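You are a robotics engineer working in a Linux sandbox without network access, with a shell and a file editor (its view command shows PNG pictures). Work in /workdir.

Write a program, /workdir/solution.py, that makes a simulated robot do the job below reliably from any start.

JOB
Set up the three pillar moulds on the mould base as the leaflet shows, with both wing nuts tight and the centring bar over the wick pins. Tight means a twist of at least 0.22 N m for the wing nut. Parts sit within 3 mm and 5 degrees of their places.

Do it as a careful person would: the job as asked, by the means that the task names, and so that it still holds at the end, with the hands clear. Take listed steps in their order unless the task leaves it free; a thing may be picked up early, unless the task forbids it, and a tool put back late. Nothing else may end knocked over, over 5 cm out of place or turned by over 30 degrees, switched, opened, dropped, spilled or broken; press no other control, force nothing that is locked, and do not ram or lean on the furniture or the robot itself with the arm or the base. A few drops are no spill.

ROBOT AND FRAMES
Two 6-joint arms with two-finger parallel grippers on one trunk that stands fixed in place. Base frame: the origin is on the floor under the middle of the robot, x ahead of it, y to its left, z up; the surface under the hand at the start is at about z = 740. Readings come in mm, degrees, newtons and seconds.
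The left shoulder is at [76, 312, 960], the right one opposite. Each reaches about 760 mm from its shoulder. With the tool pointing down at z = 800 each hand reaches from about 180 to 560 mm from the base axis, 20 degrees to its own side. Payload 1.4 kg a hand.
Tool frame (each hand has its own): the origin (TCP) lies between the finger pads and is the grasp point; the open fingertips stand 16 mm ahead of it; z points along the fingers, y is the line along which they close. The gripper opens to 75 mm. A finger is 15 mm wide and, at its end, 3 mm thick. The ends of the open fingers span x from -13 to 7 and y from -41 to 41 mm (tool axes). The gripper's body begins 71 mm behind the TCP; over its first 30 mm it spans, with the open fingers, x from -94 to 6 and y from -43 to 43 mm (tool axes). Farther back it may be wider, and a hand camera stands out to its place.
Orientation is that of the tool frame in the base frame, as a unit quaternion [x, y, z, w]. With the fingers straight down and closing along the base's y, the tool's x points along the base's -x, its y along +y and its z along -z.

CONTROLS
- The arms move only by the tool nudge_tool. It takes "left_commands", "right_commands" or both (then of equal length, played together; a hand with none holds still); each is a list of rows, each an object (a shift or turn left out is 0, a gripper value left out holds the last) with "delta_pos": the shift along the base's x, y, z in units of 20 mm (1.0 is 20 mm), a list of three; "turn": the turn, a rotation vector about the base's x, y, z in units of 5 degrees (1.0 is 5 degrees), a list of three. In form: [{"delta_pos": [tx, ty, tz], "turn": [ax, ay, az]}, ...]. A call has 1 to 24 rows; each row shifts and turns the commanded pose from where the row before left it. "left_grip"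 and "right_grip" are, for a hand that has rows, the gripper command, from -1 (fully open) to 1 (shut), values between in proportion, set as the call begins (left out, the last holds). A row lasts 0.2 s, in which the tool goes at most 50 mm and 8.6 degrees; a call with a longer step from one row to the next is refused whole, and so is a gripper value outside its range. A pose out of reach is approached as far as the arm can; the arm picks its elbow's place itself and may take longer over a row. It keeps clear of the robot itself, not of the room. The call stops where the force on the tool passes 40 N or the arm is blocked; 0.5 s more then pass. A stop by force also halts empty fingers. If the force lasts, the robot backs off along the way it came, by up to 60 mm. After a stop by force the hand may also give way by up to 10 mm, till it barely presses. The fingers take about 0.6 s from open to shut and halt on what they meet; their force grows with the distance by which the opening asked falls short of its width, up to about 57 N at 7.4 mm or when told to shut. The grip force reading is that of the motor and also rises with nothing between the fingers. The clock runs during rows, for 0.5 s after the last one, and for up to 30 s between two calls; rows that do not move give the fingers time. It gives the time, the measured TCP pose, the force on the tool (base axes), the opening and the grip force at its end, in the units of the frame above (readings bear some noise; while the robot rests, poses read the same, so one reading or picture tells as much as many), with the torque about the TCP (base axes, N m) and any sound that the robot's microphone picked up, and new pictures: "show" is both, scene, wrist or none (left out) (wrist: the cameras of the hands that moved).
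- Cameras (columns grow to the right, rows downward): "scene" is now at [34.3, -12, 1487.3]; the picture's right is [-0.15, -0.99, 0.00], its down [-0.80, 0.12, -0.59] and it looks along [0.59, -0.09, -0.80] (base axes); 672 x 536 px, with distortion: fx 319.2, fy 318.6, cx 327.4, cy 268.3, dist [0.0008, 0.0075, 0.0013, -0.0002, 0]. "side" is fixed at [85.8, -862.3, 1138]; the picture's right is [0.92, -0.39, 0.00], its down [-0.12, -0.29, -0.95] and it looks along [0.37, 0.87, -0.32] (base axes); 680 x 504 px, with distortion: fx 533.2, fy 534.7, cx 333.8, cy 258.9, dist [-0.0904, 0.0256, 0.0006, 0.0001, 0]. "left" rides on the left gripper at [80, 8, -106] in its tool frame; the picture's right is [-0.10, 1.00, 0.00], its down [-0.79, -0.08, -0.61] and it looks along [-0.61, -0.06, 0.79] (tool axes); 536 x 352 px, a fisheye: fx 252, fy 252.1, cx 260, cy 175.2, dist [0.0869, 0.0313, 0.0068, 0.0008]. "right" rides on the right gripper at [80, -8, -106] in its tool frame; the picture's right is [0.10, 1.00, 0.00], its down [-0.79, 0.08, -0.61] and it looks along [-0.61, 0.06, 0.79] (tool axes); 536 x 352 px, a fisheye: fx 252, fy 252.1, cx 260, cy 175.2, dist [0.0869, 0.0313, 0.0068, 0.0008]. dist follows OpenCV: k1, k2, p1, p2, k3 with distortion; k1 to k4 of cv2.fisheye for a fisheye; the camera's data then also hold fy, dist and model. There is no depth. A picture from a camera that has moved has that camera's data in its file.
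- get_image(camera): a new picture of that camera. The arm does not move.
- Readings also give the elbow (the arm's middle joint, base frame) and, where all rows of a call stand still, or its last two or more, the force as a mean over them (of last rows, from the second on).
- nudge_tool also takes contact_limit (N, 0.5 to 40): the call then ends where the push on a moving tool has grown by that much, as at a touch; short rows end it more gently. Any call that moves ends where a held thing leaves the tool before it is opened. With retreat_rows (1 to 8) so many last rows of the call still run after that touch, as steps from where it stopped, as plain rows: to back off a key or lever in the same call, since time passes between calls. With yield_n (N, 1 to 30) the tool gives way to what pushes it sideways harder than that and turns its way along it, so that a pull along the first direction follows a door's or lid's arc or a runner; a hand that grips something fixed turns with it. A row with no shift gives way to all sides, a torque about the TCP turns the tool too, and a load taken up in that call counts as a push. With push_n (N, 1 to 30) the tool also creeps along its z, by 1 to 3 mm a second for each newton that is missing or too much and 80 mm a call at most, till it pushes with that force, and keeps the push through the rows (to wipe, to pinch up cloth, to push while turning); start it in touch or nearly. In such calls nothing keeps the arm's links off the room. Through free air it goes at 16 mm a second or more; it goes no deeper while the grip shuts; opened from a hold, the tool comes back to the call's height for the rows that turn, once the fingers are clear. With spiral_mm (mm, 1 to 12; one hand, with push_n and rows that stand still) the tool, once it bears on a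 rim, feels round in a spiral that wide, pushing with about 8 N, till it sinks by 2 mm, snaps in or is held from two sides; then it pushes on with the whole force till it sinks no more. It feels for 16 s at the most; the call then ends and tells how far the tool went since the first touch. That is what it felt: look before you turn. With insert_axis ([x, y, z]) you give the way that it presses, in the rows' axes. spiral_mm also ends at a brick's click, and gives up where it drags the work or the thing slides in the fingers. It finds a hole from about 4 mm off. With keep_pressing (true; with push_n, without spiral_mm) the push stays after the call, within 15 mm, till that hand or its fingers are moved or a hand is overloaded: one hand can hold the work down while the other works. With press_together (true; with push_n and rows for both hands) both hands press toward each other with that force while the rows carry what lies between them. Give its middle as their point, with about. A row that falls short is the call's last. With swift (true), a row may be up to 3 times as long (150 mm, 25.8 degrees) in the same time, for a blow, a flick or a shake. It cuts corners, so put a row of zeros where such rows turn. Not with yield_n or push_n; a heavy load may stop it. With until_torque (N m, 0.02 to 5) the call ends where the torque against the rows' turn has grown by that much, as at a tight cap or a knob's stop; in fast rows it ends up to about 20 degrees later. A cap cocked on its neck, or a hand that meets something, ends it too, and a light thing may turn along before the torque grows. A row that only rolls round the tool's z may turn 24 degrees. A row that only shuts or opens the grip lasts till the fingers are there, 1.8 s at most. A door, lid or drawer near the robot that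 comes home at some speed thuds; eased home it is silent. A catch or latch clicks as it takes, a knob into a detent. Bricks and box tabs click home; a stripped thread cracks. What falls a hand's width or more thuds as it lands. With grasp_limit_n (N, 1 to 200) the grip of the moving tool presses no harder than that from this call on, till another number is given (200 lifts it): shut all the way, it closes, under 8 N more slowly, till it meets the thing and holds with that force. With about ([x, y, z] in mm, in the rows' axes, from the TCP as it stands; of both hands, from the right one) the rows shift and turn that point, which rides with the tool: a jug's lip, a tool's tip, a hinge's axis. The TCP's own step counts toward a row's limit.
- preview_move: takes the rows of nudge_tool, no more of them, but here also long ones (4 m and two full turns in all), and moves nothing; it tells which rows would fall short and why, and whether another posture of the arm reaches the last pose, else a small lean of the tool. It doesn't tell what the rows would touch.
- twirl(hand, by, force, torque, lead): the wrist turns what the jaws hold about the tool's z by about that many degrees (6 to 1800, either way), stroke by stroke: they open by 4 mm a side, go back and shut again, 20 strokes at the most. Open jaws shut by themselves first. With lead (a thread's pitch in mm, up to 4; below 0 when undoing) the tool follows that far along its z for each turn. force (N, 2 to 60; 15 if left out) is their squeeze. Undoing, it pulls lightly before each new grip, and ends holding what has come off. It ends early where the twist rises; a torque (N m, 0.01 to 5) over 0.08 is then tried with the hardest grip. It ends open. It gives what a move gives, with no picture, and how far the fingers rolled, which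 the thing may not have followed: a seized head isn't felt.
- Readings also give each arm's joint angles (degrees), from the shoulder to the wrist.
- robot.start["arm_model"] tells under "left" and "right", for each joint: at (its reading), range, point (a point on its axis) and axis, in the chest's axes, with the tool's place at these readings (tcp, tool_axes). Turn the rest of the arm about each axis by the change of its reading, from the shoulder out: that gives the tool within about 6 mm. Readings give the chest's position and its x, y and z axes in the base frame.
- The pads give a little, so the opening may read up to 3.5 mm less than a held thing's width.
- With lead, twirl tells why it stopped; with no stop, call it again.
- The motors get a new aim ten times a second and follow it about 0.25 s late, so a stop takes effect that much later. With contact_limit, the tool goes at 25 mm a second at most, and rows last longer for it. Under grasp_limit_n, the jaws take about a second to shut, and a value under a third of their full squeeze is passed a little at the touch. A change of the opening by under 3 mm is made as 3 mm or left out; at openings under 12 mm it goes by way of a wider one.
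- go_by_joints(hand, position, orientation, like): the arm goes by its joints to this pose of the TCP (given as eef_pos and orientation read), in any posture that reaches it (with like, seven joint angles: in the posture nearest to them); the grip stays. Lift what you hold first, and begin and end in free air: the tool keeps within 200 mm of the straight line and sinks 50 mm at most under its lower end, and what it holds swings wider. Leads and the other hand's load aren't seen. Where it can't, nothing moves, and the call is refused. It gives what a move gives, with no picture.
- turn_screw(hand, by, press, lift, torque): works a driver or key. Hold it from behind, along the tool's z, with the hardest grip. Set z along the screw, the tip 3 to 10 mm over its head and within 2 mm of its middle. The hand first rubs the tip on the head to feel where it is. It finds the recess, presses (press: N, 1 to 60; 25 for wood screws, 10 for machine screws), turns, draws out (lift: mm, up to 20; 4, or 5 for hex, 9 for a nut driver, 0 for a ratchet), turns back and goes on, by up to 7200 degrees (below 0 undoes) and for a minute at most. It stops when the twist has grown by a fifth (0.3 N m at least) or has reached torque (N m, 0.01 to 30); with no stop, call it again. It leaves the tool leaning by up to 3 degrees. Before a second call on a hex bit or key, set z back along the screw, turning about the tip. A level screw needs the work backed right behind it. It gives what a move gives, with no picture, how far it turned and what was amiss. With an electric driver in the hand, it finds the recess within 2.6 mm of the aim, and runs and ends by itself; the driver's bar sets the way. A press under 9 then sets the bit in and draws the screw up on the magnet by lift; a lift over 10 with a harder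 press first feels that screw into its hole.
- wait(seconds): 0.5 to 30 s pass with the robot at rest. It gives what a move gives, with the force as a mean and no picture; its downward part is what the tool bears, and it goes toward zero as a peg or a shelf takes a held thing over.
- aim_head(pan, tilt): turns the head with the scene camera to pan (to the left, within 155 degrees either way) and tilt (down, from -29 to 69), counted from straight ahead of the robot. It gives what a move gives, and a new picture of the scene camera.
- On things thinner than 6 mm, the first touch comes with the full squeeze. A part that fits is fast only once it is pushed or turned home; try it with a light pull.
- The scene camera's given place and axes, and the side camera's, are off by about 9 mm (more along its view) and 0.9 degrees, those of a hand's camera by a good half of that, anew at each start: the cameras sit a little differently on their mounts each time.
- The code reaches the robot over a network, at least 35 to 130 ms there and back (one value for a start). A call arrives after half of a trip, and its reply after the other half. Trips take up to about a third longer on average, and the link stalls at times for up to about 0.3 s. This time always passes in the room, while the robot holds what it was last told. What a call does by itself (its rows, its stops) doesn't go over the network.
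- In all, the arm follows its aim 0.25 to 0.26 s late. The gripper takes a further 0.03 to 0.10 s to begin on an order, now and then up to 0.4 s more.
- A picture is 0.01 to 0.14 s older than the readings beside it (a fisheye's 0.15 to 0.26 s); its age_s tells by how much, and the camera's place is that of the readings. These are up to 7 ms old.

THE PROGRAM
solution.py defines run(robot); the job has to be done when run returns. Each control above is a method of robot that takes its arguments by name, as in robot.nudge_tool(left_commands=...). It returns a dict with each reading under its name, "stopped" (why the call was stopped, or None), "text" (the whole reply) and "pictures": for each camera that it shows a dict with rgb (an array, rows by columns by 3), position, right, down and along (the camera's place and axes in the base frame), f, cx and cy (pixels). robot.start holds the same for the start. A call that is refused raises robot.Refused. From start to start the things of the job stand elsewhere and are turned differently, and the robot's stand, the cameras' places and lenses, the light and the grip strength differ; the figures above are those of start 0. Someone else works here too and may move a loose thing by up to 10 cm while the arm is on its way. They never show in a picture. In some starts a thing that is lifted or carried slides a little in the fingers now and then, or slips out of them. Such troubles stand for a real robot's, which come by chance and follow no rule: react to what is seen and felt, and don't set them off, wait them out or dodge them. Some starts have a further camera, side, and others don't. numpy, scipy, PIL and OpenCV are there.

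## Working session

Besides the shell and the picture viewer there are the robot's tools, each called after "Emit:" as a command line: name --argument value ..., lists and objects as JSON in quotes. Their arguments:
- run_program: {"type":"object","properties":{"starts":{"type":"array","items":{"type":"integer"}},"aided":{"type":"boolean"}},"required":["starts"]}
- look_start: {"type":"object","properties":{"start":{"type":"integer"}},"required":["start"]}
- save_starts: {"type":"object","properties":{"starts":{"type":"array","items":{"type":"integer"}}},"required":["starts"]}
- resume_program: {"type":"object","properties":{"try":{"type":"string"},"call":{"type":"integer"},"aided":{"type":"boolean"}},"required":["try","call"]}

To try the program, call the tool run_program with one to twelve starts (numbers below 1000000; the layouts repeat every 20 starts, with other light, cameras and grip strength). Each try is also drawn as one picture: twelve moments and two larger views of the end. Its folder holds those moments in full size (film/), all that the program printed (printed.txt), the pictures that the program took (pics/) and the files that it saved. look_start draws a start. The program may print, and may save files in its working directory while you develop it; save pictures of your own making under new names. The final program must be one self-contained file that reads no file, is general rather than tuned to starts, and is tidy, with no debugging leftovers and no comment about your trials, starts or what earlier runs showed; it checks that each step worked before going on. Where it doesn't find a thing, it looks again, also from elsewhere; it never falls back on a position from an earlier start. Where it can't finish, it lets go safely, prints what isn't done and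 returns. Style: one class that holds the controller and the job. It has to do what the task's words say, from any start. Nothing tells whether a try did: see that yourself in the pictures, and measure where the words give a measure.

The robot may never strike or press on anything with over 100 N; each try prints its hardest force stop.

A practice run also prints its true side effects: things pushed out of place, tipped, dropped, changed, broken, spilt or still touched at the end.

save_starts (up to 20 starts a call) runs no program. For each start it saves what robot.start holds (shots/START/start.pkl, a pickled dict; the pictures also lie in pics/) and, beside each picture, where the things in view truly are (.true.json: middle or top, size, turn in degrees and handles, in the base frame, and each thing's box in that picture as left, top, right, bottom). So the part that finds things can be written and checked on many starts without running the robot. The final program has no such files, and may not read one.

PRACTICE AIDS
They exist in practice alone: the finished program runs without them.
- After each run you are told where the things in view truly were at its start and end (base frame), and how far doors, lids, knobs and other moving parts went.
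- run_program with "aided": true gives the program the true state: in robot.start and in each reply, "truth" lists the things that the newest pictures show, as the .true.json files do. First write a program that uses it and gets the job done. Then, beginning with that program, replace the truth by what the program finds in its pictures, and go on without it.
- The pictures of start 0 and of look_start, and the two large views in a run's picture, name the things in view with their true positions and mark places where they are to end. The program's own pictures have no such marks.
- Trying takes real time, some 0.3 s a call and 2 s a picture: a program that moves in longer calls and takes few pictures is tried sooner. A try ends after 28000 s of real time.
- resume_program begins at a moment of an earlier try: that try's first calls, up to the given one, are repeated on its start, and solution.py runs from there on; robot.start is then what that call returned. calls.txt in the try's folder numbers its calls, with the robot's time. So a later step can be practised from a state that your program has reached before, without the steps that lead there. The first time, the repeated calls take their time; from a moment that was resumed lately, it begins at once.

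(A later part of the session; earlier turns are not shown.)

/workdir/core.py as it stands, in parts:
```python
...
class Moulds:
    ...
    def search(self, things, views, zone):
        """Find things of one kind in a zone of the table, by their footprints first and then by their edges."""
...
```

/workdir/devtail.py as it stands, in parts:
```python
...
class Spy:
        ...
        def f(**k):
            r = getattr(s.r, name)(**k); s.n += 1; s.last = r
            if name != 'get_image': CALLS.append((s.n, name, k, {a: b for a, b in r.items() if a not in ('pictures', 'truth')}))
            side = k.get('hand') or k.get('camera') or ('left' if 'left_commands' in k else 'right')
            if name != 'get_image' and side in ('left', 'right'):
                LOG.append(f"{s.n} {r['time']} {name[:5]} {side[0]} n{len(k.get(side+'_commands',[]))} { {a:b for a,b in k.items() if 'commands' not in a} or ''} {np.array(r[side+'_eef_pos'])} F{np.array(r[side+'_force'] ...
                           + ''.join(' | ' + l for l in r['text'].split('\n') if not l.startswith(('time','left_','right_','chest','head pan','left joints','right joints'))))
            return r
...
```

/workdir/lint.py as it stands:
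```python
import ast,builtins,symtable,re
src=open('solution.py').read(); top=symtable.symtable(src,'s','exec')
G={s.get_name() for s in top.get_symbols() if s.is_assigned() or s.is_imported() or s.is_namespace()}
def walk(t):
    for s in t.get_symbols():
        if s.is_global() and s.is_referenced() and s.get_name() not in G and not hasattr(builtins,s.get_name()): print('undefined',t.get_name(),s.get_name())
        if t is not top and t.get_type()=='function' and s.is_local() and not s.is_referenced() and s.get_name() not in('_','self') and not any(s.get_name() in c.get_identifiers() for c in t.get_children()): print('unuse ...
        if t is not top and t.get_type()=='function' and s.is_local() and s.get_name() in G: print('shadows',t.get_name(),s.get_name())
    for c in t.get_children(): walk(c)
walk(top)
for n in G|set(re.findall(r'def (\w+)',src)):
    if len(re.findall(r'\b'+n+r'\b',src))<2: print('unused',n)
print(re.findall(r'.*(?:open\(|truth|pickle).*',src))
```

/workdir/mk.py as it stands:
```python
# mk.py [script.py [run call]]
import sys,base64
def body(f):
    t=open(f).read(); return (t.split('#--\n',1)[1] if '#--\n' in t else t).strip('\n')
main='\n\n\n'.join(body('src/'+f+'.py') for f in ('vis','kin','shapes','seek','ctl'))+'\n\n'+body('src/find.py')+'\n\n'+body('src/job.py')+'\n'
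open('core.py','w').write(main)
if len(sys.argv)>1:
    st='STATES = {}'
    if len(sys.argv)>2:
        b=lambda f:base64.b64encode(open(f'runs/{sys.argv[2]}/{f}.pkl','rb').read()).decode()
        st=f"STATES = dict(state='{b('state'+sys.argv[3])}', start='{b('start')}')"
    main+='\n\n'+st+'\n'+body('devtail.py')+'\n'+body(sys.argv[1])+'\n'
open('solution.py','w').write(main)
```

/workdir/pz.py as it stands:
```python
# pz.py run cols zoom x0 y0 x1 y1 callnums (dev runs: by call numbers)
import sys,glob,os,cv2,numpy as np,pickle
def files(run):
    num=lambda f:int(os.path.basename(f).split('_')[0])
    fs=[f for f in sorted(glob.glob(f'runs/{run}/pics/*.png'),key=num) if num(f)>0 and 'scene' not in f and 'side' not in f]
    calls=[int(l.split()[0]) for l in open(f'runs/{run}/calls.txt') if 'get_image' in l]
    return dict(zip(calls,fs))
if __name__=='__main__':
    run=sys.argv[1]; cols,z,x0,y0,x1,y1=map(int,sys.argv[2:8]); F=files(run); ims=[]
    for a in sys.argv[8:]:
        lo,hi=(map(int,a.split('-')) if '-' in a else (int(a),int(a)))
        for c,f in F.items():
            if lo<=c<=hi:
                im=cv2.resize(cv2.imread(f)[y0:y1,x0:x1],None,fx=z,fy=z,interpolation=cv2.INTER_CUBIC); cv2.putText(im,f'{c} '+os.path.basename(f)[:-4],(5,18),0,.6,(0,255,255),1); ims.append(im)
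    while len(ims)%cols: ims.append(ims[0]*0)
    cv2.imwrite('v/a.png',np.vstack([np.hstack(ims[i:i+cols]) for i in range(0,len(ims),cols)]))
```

Emit:
resume_program --try "058_start512" --call 350 --aided true

```text
start 512: the program ran to its end; ended at 783 s after 117 calls; force stops 0; side effects: none; picture: runs/059_start512/film.png
truly, at the start (base frame, mm): mould base middle [482.0, -173.0, 798.0], turned 16.0 degrees; small seal middle [448.0, 230.0, 752.0], turned 133.0 degrees; wick pin middle [557.0, 168.0, 814.0], turned -93.0 degrees; small mould tube middle [414.0, 108.0, 789.0], turned 170.0 degrees; medium seal middle [331.0, 67.0, 755.0], turned 146.0 degrees; wick pin middle [553.0, 99.0, 814.0], turned -93.0 degrees; medium mould tube middle [665.0, 138.0, 761.0], turned 103.0 degrees; large seal middle [364.0, 193.0, 755.0], turned 38.0 degrees; wick pin middle [548.0, 30.0, 814.0], turned -93.0 degrees; large mould tube middle [474.0, 103.0, 789.0], turned -93.0 degrees; clamp plate middle [460.0, -471.0, 761.0], turned 0.0 degrees; centring bar middle [420.0, -614.0, 746.0], turned -161.0 degrees; wing nut middle [372.0, -347.0, 755.0], turned -79.0 degrees; wing nut middle [604.0, -366.0, 746.0], turned -78.0 degrees; black bag middle [190.0, 715.0, 949.0], its own corners [[58.0, 520.0, 948.0], [322.0, 520.0, 951.0], [322.0, 920.0, 948.0], [58.0, 920.0, 948.0]], 100% lying open; clamp board middle [460.0, -445.0, 749.0], turned -90.0 degrees
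truly, at the end (base frame, mm): mould base middle [482.0, -173.0, 798.0], turned 16.0 degrees; small seal middle [424.0, -189.0, 766.0], turned 16.0 degrees; wick pin middle [540.0, -157.0, 808.0], turned -131.0 degrees; small mould tube middle [414.0, 108.0, 789.0], turned 170.0 degrees; medium seal middle [482.0, -173.0, 766.0], turned 131.0 degrees; wick pin middle [483.0, -175.0, 808.0], turned -113.0 degrees; medium mould tube middle [665.0, 138.0, 761.0], turned 103.0 degrees; large seal middle [539.0, -157.0, 765.0], turned 84.0 degrees; wick pin middle [425.0, -191.0, 808.0], turned -173.0 degrees; large mould tube middle [474.0, 103.0, 789.0], turned -93.0 degrees; clamp plate middle [460.0, -471.0, 761.0], turned 0.0 degrees; centring bar middle [420.0, -614.0, 746.0], turned -161.0 degrees; wing nut middle [372.0, -347.0, 755.0], turned -79.0 degrees; wing nut middle [604.0, -366.0, 746.0], turned -78.0 degrees; seal board middle [462.0, 105.0, 755.0], turned -93.0 degrees; clamp board middle [460.0, -445.0, 749.0], turned -90.0 degrees
calls 467 real 283 cpu 8
```

```bash
cd /workdir; grep "^>> \|^== " runs/059_start512/log.txt | cut -c1-190; cat runs/059_start512/printed.txt | tail -5
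```

```text
>> INSPECT medium wick pin ([548.0, 103.0, 814.0], -12, 1) ([553.0, 98.0, 814.0], -93.0, 1)
>> PLAN medium wick pin left cost 10.3 final True grasp 28 [547.9 104.4 750.8] [ 479.3 -170.8  745.6] tilts 41 41 0
>> HOLD [-2.8  0.1  1.1  0.  -1.6  0. ] ([438.0, -194.0, 902.0], -43, 2) ([437.0, -196.0, 900.0], -112.0, 1)
>> hover [ 1.7 -0.6 36.7 -0.1 -0.2  0.2] [1.9, -1.2, -0.2]
>> hover [ 0.6  0.1 21.4 -0.   0.1 -0. ] [0.7, -1.3, -0.2]
>> hover [-0.9  1.  17.8  0.4  0.3 -0.1] [-1.0, 2.1, 0.3]
>> lower [ 0.6 -1.7  9.2 -0.4 -0.2 -0.1] [0.5, 0.0, 6.3]
>> press [-0.7 -0.9 -2.3 -0.4  0.   0.1] [-2.6, 2.9, 1.4]
>> PUSH True [ 1.2 -1.1 -1.6 -0.2  0.   0.1] [-2.5, 3.3, 1.4]
>>   is ([483.0, -175.0, 808.0], -113.0, 2)
>> SEAT medium wick pin True ([479.0, -171.0, 809.0], -43, 0) ([483.0, -175.0, 808.0], -113.0, 2)
== MARK medium wick pin call 408 t 682.4
>> INSPECT small wick pin ([544.0, 34.0, 814.0], 1, 1) ([548.0, 30.0, 814.0], -93.0, 1)
>> PLAN small wick pin left cost 9.8 final True grasp 24 [545.5  33.5 750.7] [ 421.6 -187.3  745.6] tilts 37 36 0
>> HOLD [-2.8  0.1  1.  -0.  -1.5  0.1] ([309.0, -189.0, 878.0], -73, 2) ([309.0, -190.0, 875.0], -169.0, 1)
>> hover [ 0.4 -0.9 35.2 -0.2 -0.1 -0.1] [3.0, -4.0, 0.0]
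>> hover [-0.2  0.5 21.8  0.2  0.1 -0.1] [-2.4, 2.6, -1.0]
>> hover [ 1.6 -0.6 25.8 -0.1 -0.2 -0. ] [-0.5, 1.2, -0.2]
>> lower [ 0.3 -0.3 -1.5 -0.1  0.   0.2] [-0.1, 0.9, 2.4]
>> press [-1.5 -1.3 -1.7 -0.5  0.3 -0.1] [-1.8, 1.4, 0.2]
>> PUSH True [ 0.3 -1.5 -1.3 -0.5  0.2  0. ] [-1.2, 2.1, -0.1]
>>   is ([425.0, -191.0, 808.0], -173.0, 1)
>> SEAT small wick pin True ([422.0, -187.0, 809.0], -73, 0) ([425.0, -191.0, 808.0], -173.0, 2)
== MARK small wick pin call 467 t 782.5
calls 467 real 283 cpu 8
```

```bash
cd /workdir; python mk.py; awk 'length>120' solution.py; python -c "import ast;ast.parse(open('solution.py').read())"; cp solution.py sol_060.py; rm -rf src_old16; cp -r src src_old16; grep -n "open(\|pickle\|truth" solution.py; python lint.py 2>&1 | tail
```

```text
unused local stroke elbow
unused local genexpr .0
unused local genexpr .0
shadows genexpr _
unused local lookout T
unused local genexpr .0
shadows seat_bar _
shadows persist _
unused __init__
[]
```

Emit:
run_program --starts '[603,612,614,600,606]'

```text
start 603: the program ran to its end; ended at 2460 s after 1543 calls; force stops 0; side effects: none; picture: runs/060_start603/film.png
truly, at the start (base frame, mm): mould base middle [484.0, -177.0, 798.0], turned 148.0 degrees; small seal middle [423.0, 101.0, 755.0], turned -7.0 degrees; wick pin middle [607.0, 179.0, 814.0], turned -86.0 degrees; small mould tube middle [481.0, 79.0, 789.0], turned -6.0 degrees; medium seal middle [478.0, 5.0, 755.0], turned -159.0 degrees; wick pin middle [612.0, 109.0, 814.0], turned -86.0 degrees; medium mould tube middle [553.0, 270.0, 761.0], turned -3.0 degrees; large seal middle [387.0, 195.0, 755.0], turned -50.0 degrees; wick pin middle [616.0, 40.0, 814.0], turned -86.0 degrees; large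 mould tube middle [571.0, 123.0, 789.0], turned 7.0 degrees; clamp plate middle [510.0, -471.0, 761.0], turned 0.0 degrees; centring bar middle [516.0, -635.0, 746.0], turned 30.0 degrees; wing nut middle [396.0, -319.0, 746.0], turned -158.0 degrees; wing nut middle [456.0, -396.0, 755.0], turned 33.0 degrees; black bag middle [240.0, 716.0, 949.0], its own corners [[108.0, 520.0, 948.0], [371.0, 520.0, 951.0], [371.0, 920.0, 948.0], [108.0, 920.0, 948.0]], 100% lying open; candle pack middle [-40.0, 610.0, 989.0], turned 1.0 degrees
truly, at the end (base frame, mm): mould base middle [484.0, -177.0, 798.0], turned 148.0 degrees; small seal middle [535.0, -209.0, 765.0], turned -35.0 degrees; wick pin middle [433.0, -146.0, 808.0], turned -95.0 degrees; small mould tube middle [535.0, -209.0, 803.0], turned -5.0 degrees; medium seal middle [485.0, -177.0, 766.0], turned -159.0 degrees; wick pin middle [484.0, -177.0, 808.0], turned -115.0 degrees; medium mould tube middle [484.0, -178.0, 803.0], turned -160.0 degrees; large seal middle [433.0, -146.0, 765.0], turned -56.0 degrees; wick pin middle [535.0, -209.0, 808.0], turned -82.0 degrees; large mould tube middle [433.0, -146.0, 803.0], turned -39.0 degrees; clamp plate middle [484.0, -177.0, 846.0], turned 149.0 degrees; centring bar middle [484.0, -178.0, 855.0], turned -31.0 degrees; wing nut middle [394.0, -122.0, 859.0], turned 115.0 degrees; wing nut middle [575.0, -233.0, 859.0], turned 51.0 degrees; candle pack middle [-40.0, 609.0, 973.0], turned -1.0 degrees; candle pack middle [-40.0, 610.0, 989.0], turned 1.0 degrees
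wing nut: the fingers did not close on it
The moulds are set up.

start 612: the program ran to its end; ended at 2227 s after 1344 calls; force stops 0; side effects: none; picture: runs/060_start612/film.png
truly, at the start (base frame, mm): mould base middle [482.0, -173.0, 798.0], turned 16.0 degrees; small seal middle [448.0, 230.0, 752.0], turned 133.0 degrees; wick pin middle [557.0, 169.0, 814.0], turned -93.0 degrees; small mould tube middle [414.0, 108.0, 789.0], turned 171.0 degrees; medium seal middle [331.0, 67.0, 755.0], turned 146.0 degrees; wick pin middle [553.0, 99.0, 814.0], turned -93.0 degrees; medium mould tube middle [665.0, 138.0, 761.0], turned 103.0 degrees; large seal middle [364.0, 193.0, 755.0], turned 38.0 degrees; wick pin middle [548.0, 30.0, 814.0], turned -93.0 degrees; large mould tube middle [474.0, 103.0, 789.0], turned -93.0 degrees; clamp plate middle [460.0, -471.0, 761.0], turned 0.0 degrees; centring bar middle [420.0, -614.0, 746.0], turned -161.0 degrees; wing nut middle [372.0, -347.0, 755.0], turned -79.0 degrees; wing nut middle [604.0, -365.0, 746.0], turned -78.0 degrees; black bag middle [190.0, 716.0, 949.0], its own corners [[58.0, 520.0, 948.0], [321.0, 520.0, 951.0], [321.0, 920.0, 948.0], [58.0, 920.0, 948.0]], 100% lying open; candle pack middle [-89.0, 609.0, 956.0], turned -4.0 degrees
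truly, at the end (base frame, mm): mould base middle [482.0, -173.0, 798.0], turned 16.0 degrees; small seal middle [425.0, -189.0, 765.0], turned 13.0 degrees; wick pin middle [541.0, -157.0, 808.0], turned -131.0 degrees; small mould tube middle [425.0, -189.0, 803.0], turned 159.0 degrees; medium seal middle [482.0, -174.0, 765.0], turned 104.0 degrees; wick pin middle [483.0, -173.0, 808.0], turned -113.0 degrees; medium mould tube middle [482.0, -174.0, 803.0], turned -77.0 degrees; large seal middle [540.0, -157.0, 765.0], turned 83.0 degrees; wick pin middle [425.0, -189.0, 808.0], turned -157.0 degrees; large mould tube middle [539.0, -157.0, 803.0], turned -88.0 degrees; clamp plate middle [483.0, -173.0, 846.0], turned 16.0 degrees; centring bar middle [484.0, -172.0, 855.0], turned -164.0 degrees; wing nut middle [380.0, -202.0, 859.0], turned -79.0 degrees; wing nut middle [584.0, -144.0, 859.0], turned -119.0 degrees; candle pack middle [-89.0, 609.0, 956.0], turned -4.0 degrees; black bag middle [190.0, 716.0, 949.0], its own corners [[58.0, 520.0, 948.0], [321.0, 520.0, 951.0], [321.0, 920.0, 948.0], [58.0, 920.0, 948.0]], 100% lying open
The moulds are set up.

start 614: the program ran to its end; ended at 2040 s after 1225 calls; force stops 0; side effects: none; picture: runs/060_start614/film.png
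truly, at the start (base frame, mm): mould base middle [395.0, -113.0, 798.0], turned -30.0 degrees; small seal middle [289.0, 155.0, 755.0], turned 45.0 degrees; wick pin middle [501.0, 224.0, 814.0], turned -90.0 degrees; small mould tube middle [464.0, 62.0, 789.0], turned -163.0 degrees; medium seal middle [276.0, 79.0, 754.0], turned -66.0 degrees; wick pin middle [501.0, 154.0, 814.0], turned -90.0 degrees; medium mould tube middle [601.0, 177.0, 761.0], turned 94.0 degrees; large seal middle [334.0, 258.0, 755.0], turned 98.0 degrees; wick pin middle [501.0, 85.0, 814.0], turned -90.0 degrees; large mould tube middle [408.0, 157.0, 789.0], turned 44.0 degrees; clamp plate middle [410.0, -421.0, 761.0], turned 0.0 degrees; centring bar middle [364.0, -527.0, 752.0], turned -143.0 degrees; wing nut middle [493.0, -313.0, 755.0], turned -87.0 degrees; wing nut middle [356.0, -306.0, 755.0], turned -152.0 degrees; black bag middle [140.0, 766.0, 949.0], its own corners [[8.0, 570.0, 948.0], [271.0, 570.0, 951.0], [271.0, 970.0, 948.0], [8.0, 970.0, 948.0]], 100% lying open; seal board middle [410.0, 155.0, 755.0], turned -90.0 degrees
truly, at the end (base frame, mm): mould base middle [395.0, -113.0, 798.0], turned -30.0 degrees; small seal middle [343.0, -83.0, 766.0], turned 63.0 degrees; wick pin middle [343.0, -82.0, 808.0], turned -176.0 degrees; small mould tube middle [343.0, -83.0, 803.0], turned 161.0 degrees; medium seal middle [395.0, -113.0, 765.0], turned -143.0 degrees; wick pin middle [395.0, -112.0, 808.0], turned -68.0 degrees; medium mould tube middle [395.0, -113.0, 803.0], turned 163.0 degrees; large seal middle [447.0, -144.0, 765.0], turned -28.0 degrees; wick pin middle [446.0, -142.0, 808.0], turned -84.0 degrees; large mould tube middle [446.0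, -144.0, 803.0], turned -46.0 degrees; clamp plate middle [395.0, -112.0, 846.0], turned -30.0 degrees; centring bar middle [395.0, -112.0, 855.0], turned 150.0 degrees; wing nut middle [486.0, -167.0, 859.0], turned 43.0 degrees; wing nut middle [303.0, -60.0, 859.0], turned 123.0 degrees; seal board middle [410.0, 155.0, 755.0], turned -90.0 degrees; clamp board middle [410.0, -395.0, 749.0], turned -90.0 degrees
medium seal: things are not where they were
wing nut: it has turned in the fingers
The moulds are set up.

start 600: the program ran to its end; ended at 2168 s after 1279 calls; force stops 0; side effects: none; picture: runs/060_start600/film.png
truly, at the start (base frame, mm): mould base middle [400.0, -120.0, 798.0], turned -178.0 degrees; small seal middle [549.0, 208.0, 753.0], turned -70.0 degrees; wick pin middle [501.0, 274.0, 814.0], turned -90.0 degrees; small mould tube middle [396.0, 46.0, 757.0], turned -2.0 degrees; medium seal middle [301.0, 93.0, 755.0], turned -111.0 degrees; wick pin middle [501.0, 204.0, 814.0], turned -90.0 degrees; medium mould tube middle [470.0, 360.0, 761.0], turned -179.0 degrees; large seal middle [328.0, 187.0, 755.0], turned 122.0 degrees; wick pin middle [501.0, 135.0, 814.0], turned -90.0 degrees; large mould tube middle [408.0, 257.0, 789.0], turned -85.0 degrees; clamp plate middle [410.0, -371.0, 761.0], turned 0.0 degrees; centring bar middle [410.0, -443.0, 764.0], turned -1.0 degrees; wing nut middle [423.0, -221.0, 748.0], turned 66.0 degrees; wing nut middle [521.0, -255.0, 755.0], turned 103.0 degrees; black bag middle [140.0, 816.0, 949.0], its own corners [[8.0, 620.0, 948.0], [271.0, 620.0, 951.0], [271.0, 1020.0, 948.0], [8.0, 1020.0, 948.0]], 100% lying open; clamp board middle [410.0, -345.0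, 749.0], turned -90.0 degrees
truly, at the end (base frame, mm): mould base middle [400.0, -120.0, 798.0], turned -178.0 degrees; small seal middle [459.0, -118.0, 765.0], turned -38.0 degrees; wick pin middle [459.0, -118.0, 808.0], turned -97.0 degrees; small mould tube middle [459.0, -118.0, 803.0], turned -154.0 degrees; medium seal middle [399.0, -120.0, 765.0], turned -95.0 degrees; wick pin middle [400.0, -120.0, 808.0], turned -102.0 degrees; medium mould tube middle [399.0, -120.0, 803.0], turned 2.0 degrees; large seal middle [340.0, -122.0, 765.0], turned 140.0 degrees; wick pin middle [340.0, -122.0, 808.0], turned -54.0 degrees; large mould tube middle [340.0, -122.0, 803.0], turned -97.0 degrees; clamp plate middle [399.0, -121.0, 846.0], turned -178.0 degrees; centring bar middle [400.0, -120.0, 855.0], turned 2.0 degrees; wing nut middle [294.0, -123.0, 859.0], turned 120.0 degrees; wing nut middle [506.0, -117.0, 859.0], turned 87.0 degrees; seal board middle [410.0, 205.0, 755.0], turned -90.0 degrees; clamp board middle [410.0, -345.0, 749.0], turned -90.0 degrees
wing nut: it has turned in the fingers
The moulds are set up.

start 606: the program ran to its end; ended at 1364 s after 815 calls; force stops 0; side effects: none; picture: runs/060_start606/film.png
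truly, at the start (base frame, mm): mould base middle [517.0, -85.0, 798.0], turned 100.0 degrees; small seal middle [383.0, 154.0, 752.0], turned -20.0 degrees; wick pin middle [599.0, 289.0, 814.0], turned -82.0 degrees; small mould tube middle [532.0, 152.0, 789.0], turned 14.0 degrees; medium seal middle [456.0, 126.0, 755.0], turned -82.0 degrees; wick pin middle [608.0, 220.0, 814.0], turned -82.0 degrees; medium mould tube middle [514.0, 302.0, 789.0], turned 91.0 degrees; large seal middle [388.0, 251.0, 755.0], turned -114.0 degrees; wick pin middle [617.0, 151.0, 814.0], turned -82.0 degrees; large mould tube middle [560.0, 219.0, 789.0], turned -63.0 degrees; clamp plate middle [495.0, -367.0, 761.0], turned 1.0 degrees; centring bar middle [481.0, -490.0, 751.0], turned 34.0 degrees; wing nut middle [377.0, -303.0, 755.0], turned -64.0 degrees; wing nut middle [368.0, -249.0, 754.0], turned -165.0 degrees; black bag middle [240.0, 816.0, 949.0], its own corners [[108.0, 620.0, 948.0], [371.0, 620.0, 951.0], [371.0, 1020.0, 948.0], [108.0, 1020.0, 948.0]], 100% lying open; candle pack middle [-40.0, 710.0, 989.0], turned 1.0 degrees
truly, at the end (base frame, mm): mould base middle [517.0, -85.0, 798.0], turned 100.0 degrees; small seal middle [528.0, -144.0, 765.0], turned -151.0 degrees; wick pin middle [507.0, -26.0, 808.0], turned -124.0 degrees; small mould tube middle [532.0, 152.0, 789.0], turned 14.0 degrees; medium seal middle [518.0, -84.0, 766.0], turned -80.0 degrees; wick pin middle [518.0, -84.0, 808.0], turned -81.0 degrees; medium mould tube middle [514.0, 302.0, 789.0], turned 91.0 degrees; large seal middle [508.0, -25.0, 766.0], turned -74.0 degrees; wick pin middle [608.0, -120.0, 742.0], turned -140.0 degrees; large mould tube middle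 [560.0, 219.0, 789.0], turned -62.0 degrees; clamp plate middle [495.0, -367.0, 761.0], turned 1.0 degrees; centring bar middle [481.0, -490.0, 751.0], turned 34.0 degrees; wing nut middle [377.0, -303.0, 755.0], turned -64.0 degrees; wing nut middle [368.0, -249.0, 754.0], turned -165.0 degrees; seal board middle [518.0, 209.0, 755.0], turned -82.0 degrees
medium seal: it is not where it was
medium seal: things are not where they were
small wick pin: it does not sit in its place
small wick pin: it is not where it was
small wick pin: it is not where it was
small wick pin: the fingers did not close on it
small wick pin: it is not where it was
small wick pin: it is not where it was
small wick pin: no grasp is in reach
small wick pin: no grasp is in reach
small wick pin: no grasp is in reach
small wick pin: no grasp is in reach
small wick pin: no grasp is in reach
small wick pin: no grasp is in reach
small wick pin: no grasp is in reach
small wick pin: no grasp is in reach
small wick pin: no grasp is in reach
small wick pin: no grasp is in reach
Cannot go on: the small wick pin could not be set up
Not done: small wick pin not in place, large tube not in place, medium tube not in place, small tube not in place, clamp plate not in place, wing nut not in place, wing nut not in place, centring bar not in place, wing nut not tight, wing nut not tight
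```

```bash
cd /workdir; ls runs/060_start606/pics | wc -l; cat pw.py; grep -n "" runs/060_start606/calls.txt | sed -n 1,3p; python - <<'EOF'
from pz import files
F=files('060_start606')
print({c:f.split('/')[-1][:-4] for c,f in F.items() if c>380 and c<640})
EOF
```

```text
336
# pw.py run cols size picnum... (file numbers; a-b for ranges)
import sys,glob,os,cv2,numpy as np
run=sys.argv[1]; num=lambda f:int(os.path.basename(f).split('_')[0])
fs=sorted(glob.glob(f'runs/{run}/pics/*.png'),key=num); cols,size=int(sys.argv[2]),int(sys.argv[3]); ims=[]
for a in sys.argv[4:]:
    lo,hi=(map(int,a.split('-')) if '-' in a else (int(a),int(a)))
    for f in fs:
        if lo<=num(f)<=hi:
            im=cv2.resize(cv2.imread(f),(size,int(size*352/536)),interpolation=cv2.INTER_CUBIC); cv2.putText(im,os.path.basename(f)[:-4],(5,18),0,.6,(0,255,255),1); ims.append(im)
while len(ims)%cols: ims.append(ims[0]*0)
cv2.imwrite('v/a.png',np.vstack([np.hstack(ims[i:i+cols]) for i in range(0,len(ims),cols)]))
1:1 2.1 s nudge_tool
2:2 3.9 s nudge_tool
3:3 7.5 s nudge_tool
{386: '431_left', 389: '434_left', 393: '438_left', 402: '448_left', 409: '455_left', 415: '461_left', 433: '480_left', 439: '487_right', 442: '490_right', 447: '495_left', 450: '498_left', 454: '502_left', 464: '513_left', 471: '520_left', 476: '525_left', 481: '530_left', 489: '538_left', 497: '547_left', 507: '557_left', 510: '560_left', 525: '576_left', 538: '589_left', 561: '613_left', 581: '633_left', 595: '648_left', 615: '668_left', 618: '671_left', 625: '678_left', 631: '684_left'}
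```

View /workdir/runs/060_start606/film.png

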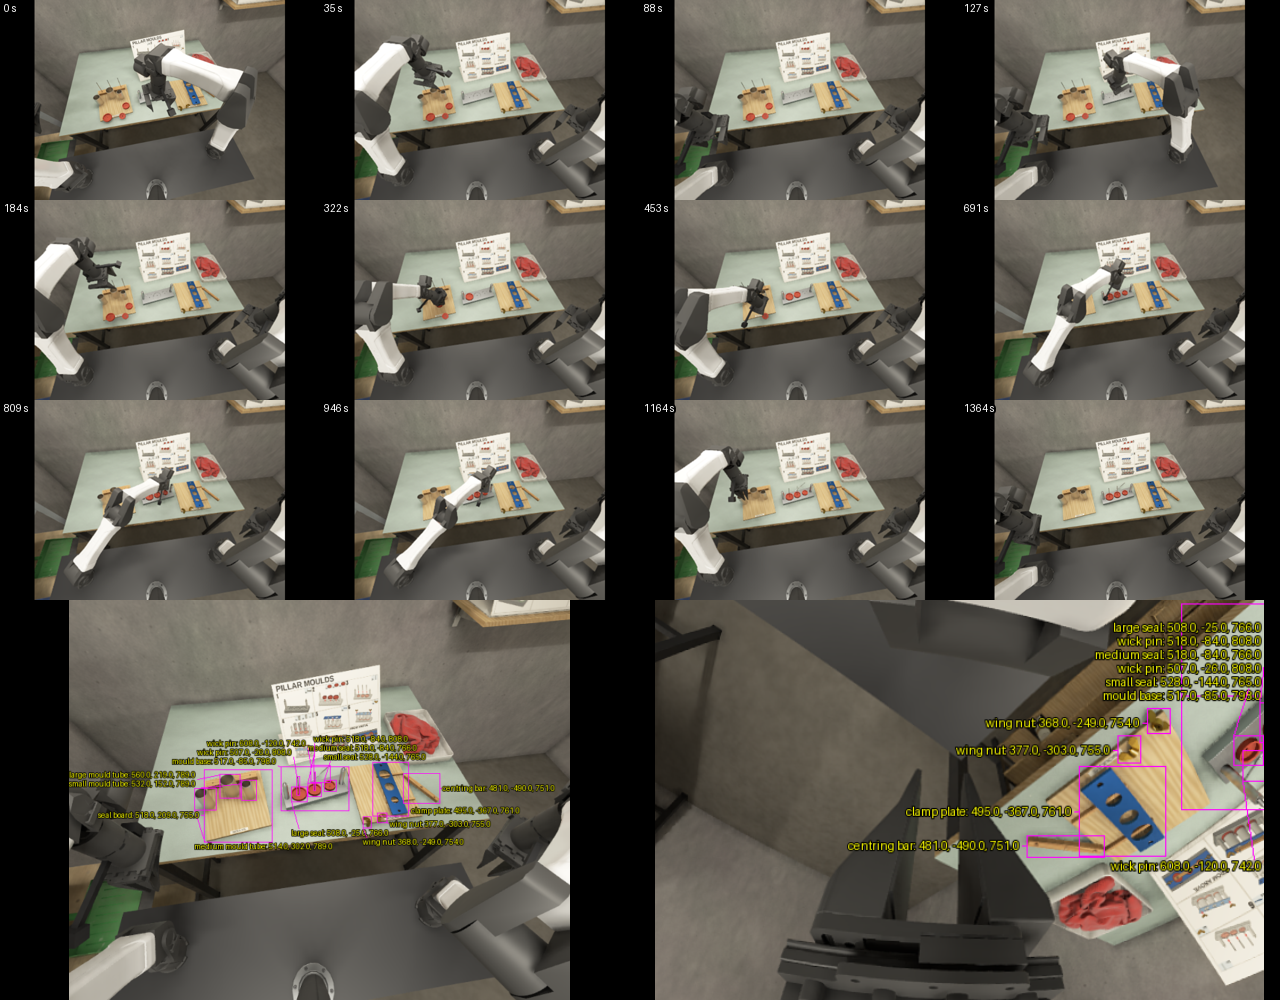

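```bash
cd /workdir; python pw.py 060_start606 4 400 495-576; sed -n 445,540p runs/060_start606/calls.txt | awk '{printf "%s %s %s | ", $1,$2,$4}'; ls runs/060_start606/
```

```text
445 746.1 nudge_tool | 446 747.1 wait | 447 747.1 get_image | 448 751.2 nudge_tool | 449 752.2 wait | 450 752.3 get_image | 451 754.9 nudge_tool | 452 760.4 nudge_tool | 453 761.4 wait | 454 761.5 get_image | 455 763.3 nudge_tool | 456 764.7 nudge_tool | 457 765.9 nudge_tool | 458 767.0 nudge_tool | 459 768.2 nudge_tool | 460 769.1 nudge_tool | 461 771.3 nudge_tool | 462 774.6 nudge_tool | 463 775.6 wait | 464 775.7 get_image | 465 777.5 nudge_tool | 466 778.7 nudge_tool | 467 779.9 nudge_tool | 468 781.0 nudge_tool | 469 782.2 nudge_tool | 470 783.2 wait | 471 783.3 get_image | 472 785.0 nudge_tool | 473 786.1 nudge_tool | 474 787.3 nudge_tool | 475 788.4 wait | 476 788.4 get_image | 477 790.5 nudge_tool | 478 793.6 nudge_tool | 479 794.8 nudge_tool | 480 795.9 wait | 481 795.9 get_image | 482 797.6 nudge_tool | 483 799.0 nudge_tool | 484 800.3 nudge_tool | 485 801.7 nudge_tool | 486 804.9 nudge_tool | 487 806.0 nudge_tool | 488 807.1 wait | 489 807.1 get_image | 490 809.4 nudge_tool | 491 811.0 nudge_tool | 492 812.5 nudge_tool | 493 814.7 nudge_tool | 494 817.9 nudge_tool | 495 819.0 nudge_tool | 496 820.1 wait | 497 820.1 get_image | 498 821.4 nudge_tool | 499 822.6 nudge_tool | 500 823.7 nudge_tool | 501 824.9 nudge_tool | 502 827.6 nudge_tool | 503 828.8 nudge_tool | 504 830.0 nudge_tool | 505 831.1 nudge_tool | 506 832.2 wait | 507 832.2 get_image | 508 834.2 nudge_tool | 509 835.2 wait | 510 835.3 get_image | 511 837.9 nudge_tool | 512 839.0 wait | 513 840.0 wait | 514 842.0 nudge_tool | 515 843.0 wait | 516 844.8 nudge_tool | 517 845.8 wait | 518 848.2 nudge_tool | 519 849.2 wait |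 520 850.8 nudge_tool | 521 851.8 wait | 522 852.9 wait | 523 853.9 wait | 524 855.0 wait | 525 855.0 get_image | 526 857.9 nudge_tool | 527 859.0 wait | 528 861.5 nudge_tool | 529 862.6 wait | 530 863.6 wait | 531 865.2 nudge_tool | 532 866.2 wait | 533 867.3 wait | 534 869.3 nudge_tool | 535 870.3 wait | 536 871.3 wait | 537 872.4 wait | 538 872.4 get_image | 539 874.5 nudge_tool | 540 875.6 wait | calls.txt
film
film.png
pics
printed.txt
solution.py
```

View /workdir/v/a.png

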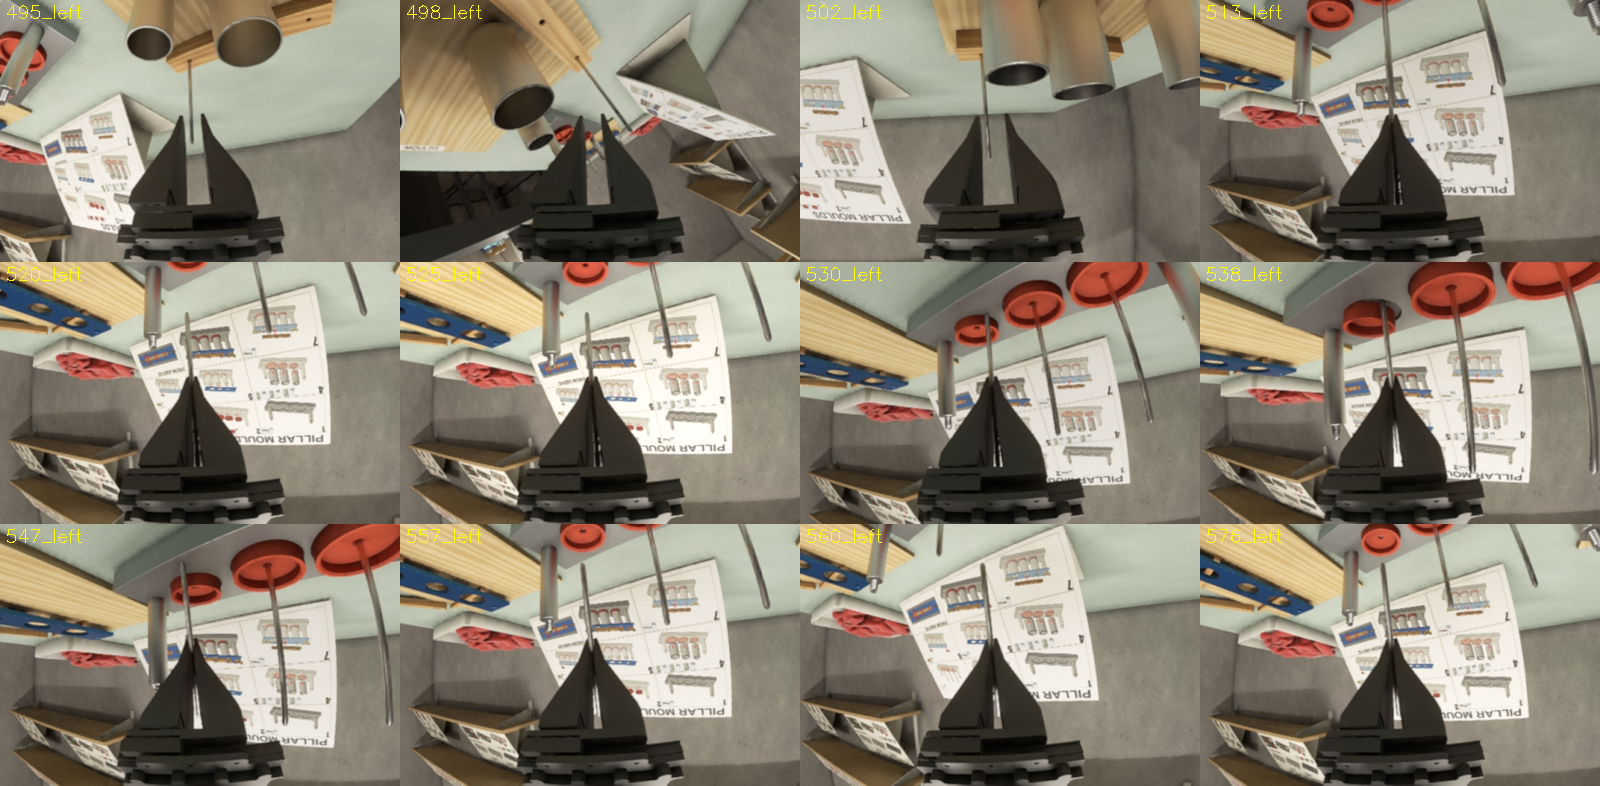

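```bash
cd /workdir; python pz.py 060_start606 4 3 200 0 330 170 464 471 481 489
```

```text
(no output)
```

View /workdir/v/a.png

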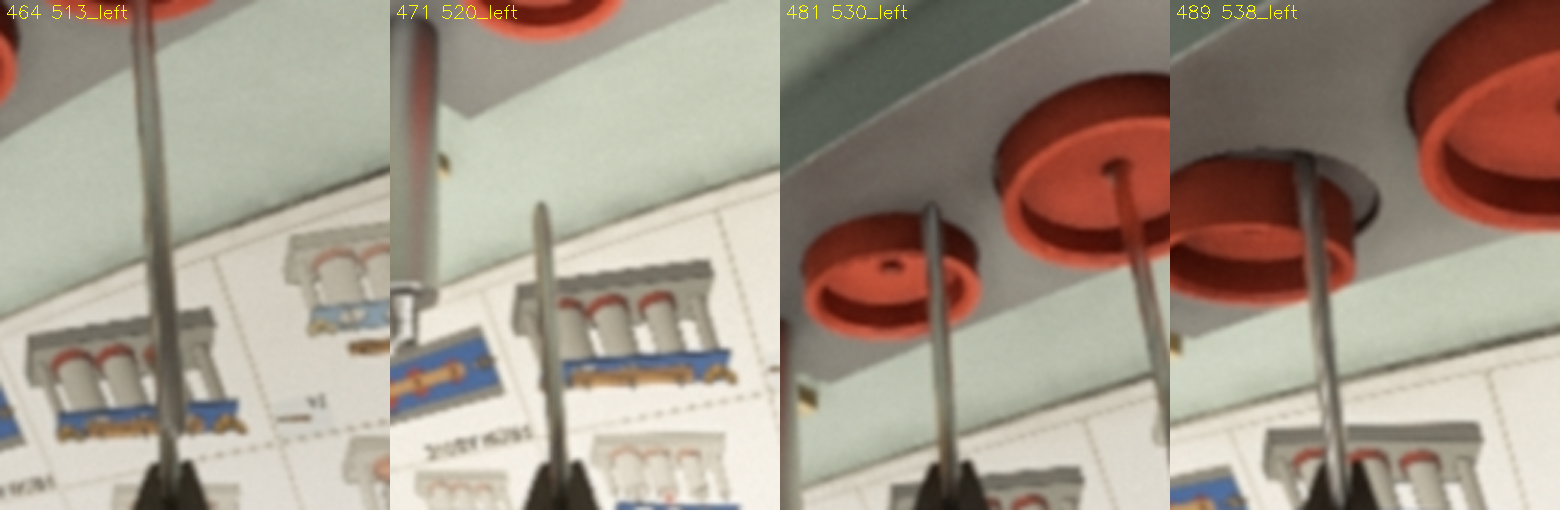

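```bash
cd /workdir; python - <<'EOF'
import glob,re,numpy as np,collections
D=collections.defaultdict(list)
for f in sorted(glob.glob('runs/0[45]*/log.txt')):
    if f.split('/')[1]<'044': continue
    kind=None
    for l in open(f):
        if l.startswith('>> PLAN'): kind=next((k for k in('seal','pin','tube','plate','nut','bar') if k in l),None)
        if l.startswith('>> PUSH True'):
            z=float(re.search(r'\[(.*?)\]',l).group(1).split()[2]); D[kind].append((z,f.split('/')[1]))
for k,v in D.items(): v.sort(); print(k,len(v),v[:4],v[-3:])
EOF
sed -n 125,156p src/ctl.py; sed -n 1,20p src/ctl.py
```

```text
seal 107 [(-2.6, '051_start307'), (-2.5, '051_start307'), (-2.5, '055_start412'), (-2.1, '045_start4')] [(2.6, '044_start11'), (2.6, '044_start15'), (2.8, '044_start15')]
pin 105 [(-5.0, '055_start403'), (-3.9, '051_start307'), (-3.2, '045_start14'), (-3.1, '046_start103')] [(3.5, '046_start107'), (3.8, '044_start1'), (4.1, '045_start6')]
tube 98 [(-2.4, '046_start13'), (-2.3, '046_start16'), (-2.0, '044_start15'), (-2.0, '045_start16')] [(1.3, '055_start403'), (2.3, '045_start6'), (3.8, '045_start2')]
plate 30 [(-0.8, '044_start15'), (-0.7, '046_start103'), (-0.7, '048_start214'), (-0.5, '046_start111')] [(2.0, '051_start317'), (3.4, '046_start112'), (4.3, '046_start17')]
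            arm.lead = np.clip(arm.lead, -FRICTION, FRICTION)
            if stopped and not options:
                raise Setback(stopped)
        return stopped

    def bear(self, arm, T, point, force, shake=0., drift=0.):
        """Aim at a pose so that the arm pushes there with a force, circling sideways so that nothing jams."""
        q = joints(arm, T)
        start, end = joints(arm, self.pose(arm)) + arm.lead, q + drift + strain(arm, q, put(T, point), force)
        way = np.array([(start + end) / 2, end])
        if shake:
            radius = np.array([.5, 1, 1, 1, 1, 1, 1, .8, .6, .3, 0])[:, None] * shake
            a = np.radians(np.arange(len(radius)) * 60)
            circle = joints(arm, frames(T[:3, 3] + radius * np.c_[np.cos(a), np.sin(a), 0 * a], T[:3, :3])) - q
            way = np.r_[way[:1], end + circle]
        return self.steer(arm, way, 1)

    def relax(self, arm):
        """Take the load off the arm where it stands."""
        self.bear(arm, self.pose(arm), np.zeros(3), np.zeros(3))

    def line(self, arm, T, step=8., **options):
        return self.follow(arm, between(self.pose(arm), T, step, step / 2), **options)

    def settle(self, arm, T, within=1., tries=4, point=(0, 0, 0)):
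        """Go to a pose near by, and make up for the joints' softness till the tool's point is there."""
        for _ in range(tries):
            at = self.pose(arm)
            if norm((put(T, point) - put(at, point)) * [1, 1, .5]) < within and norm(gap(T, at)[3:]) < 1:
                break
            self.line(arm, T)

from seek import *
#--
# The robot and its job

ERROR_SPREAD = np.array([[5, 5, 12, .8, .8, .8],  # the camera's mount
                         [.7, .7, .7, 2.5, 2, 2.5],  # the joints' zeros
                         [.1, .04, .04, .25, .3, .3],  # their sag
                         [8, 8, 3, .5, .4, .1]])  # the arm's foot
PLAY = np.array([.1, 0, 0, 0, 0, .07])
FRICTION = np.array([.11, .3, .18, .22, .22, .19])  # by how many degrees the joints lag
FINGER = np.array([(6.5, 17.5, -36), (6.5, 7.05, -11), (6.5, 2.2, 16), (6.5, 0, 16), (-7.6, 0, 16), (-20.8, 0, 0),
                   (-34.7, 0, -24)])
BACK = 45.  # how far behind a grasp the hand stops to look
TALL = BOARD + 80  # the top of a loose tube
TIGHT = .42  # N m as the wrist reads it, with room for its friction
ASIDE = np.array([(0, 0), (0, 0), (1.8, 0), (-1.8, 0), (0, 1.4), (0, -1.4), (3.4, 0), (-3.4, 0),
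                  (2, 2), (-2, 2), (-2, -2), (2, -2)])  # where a part feels for its place
Setback = RuntimeError
```

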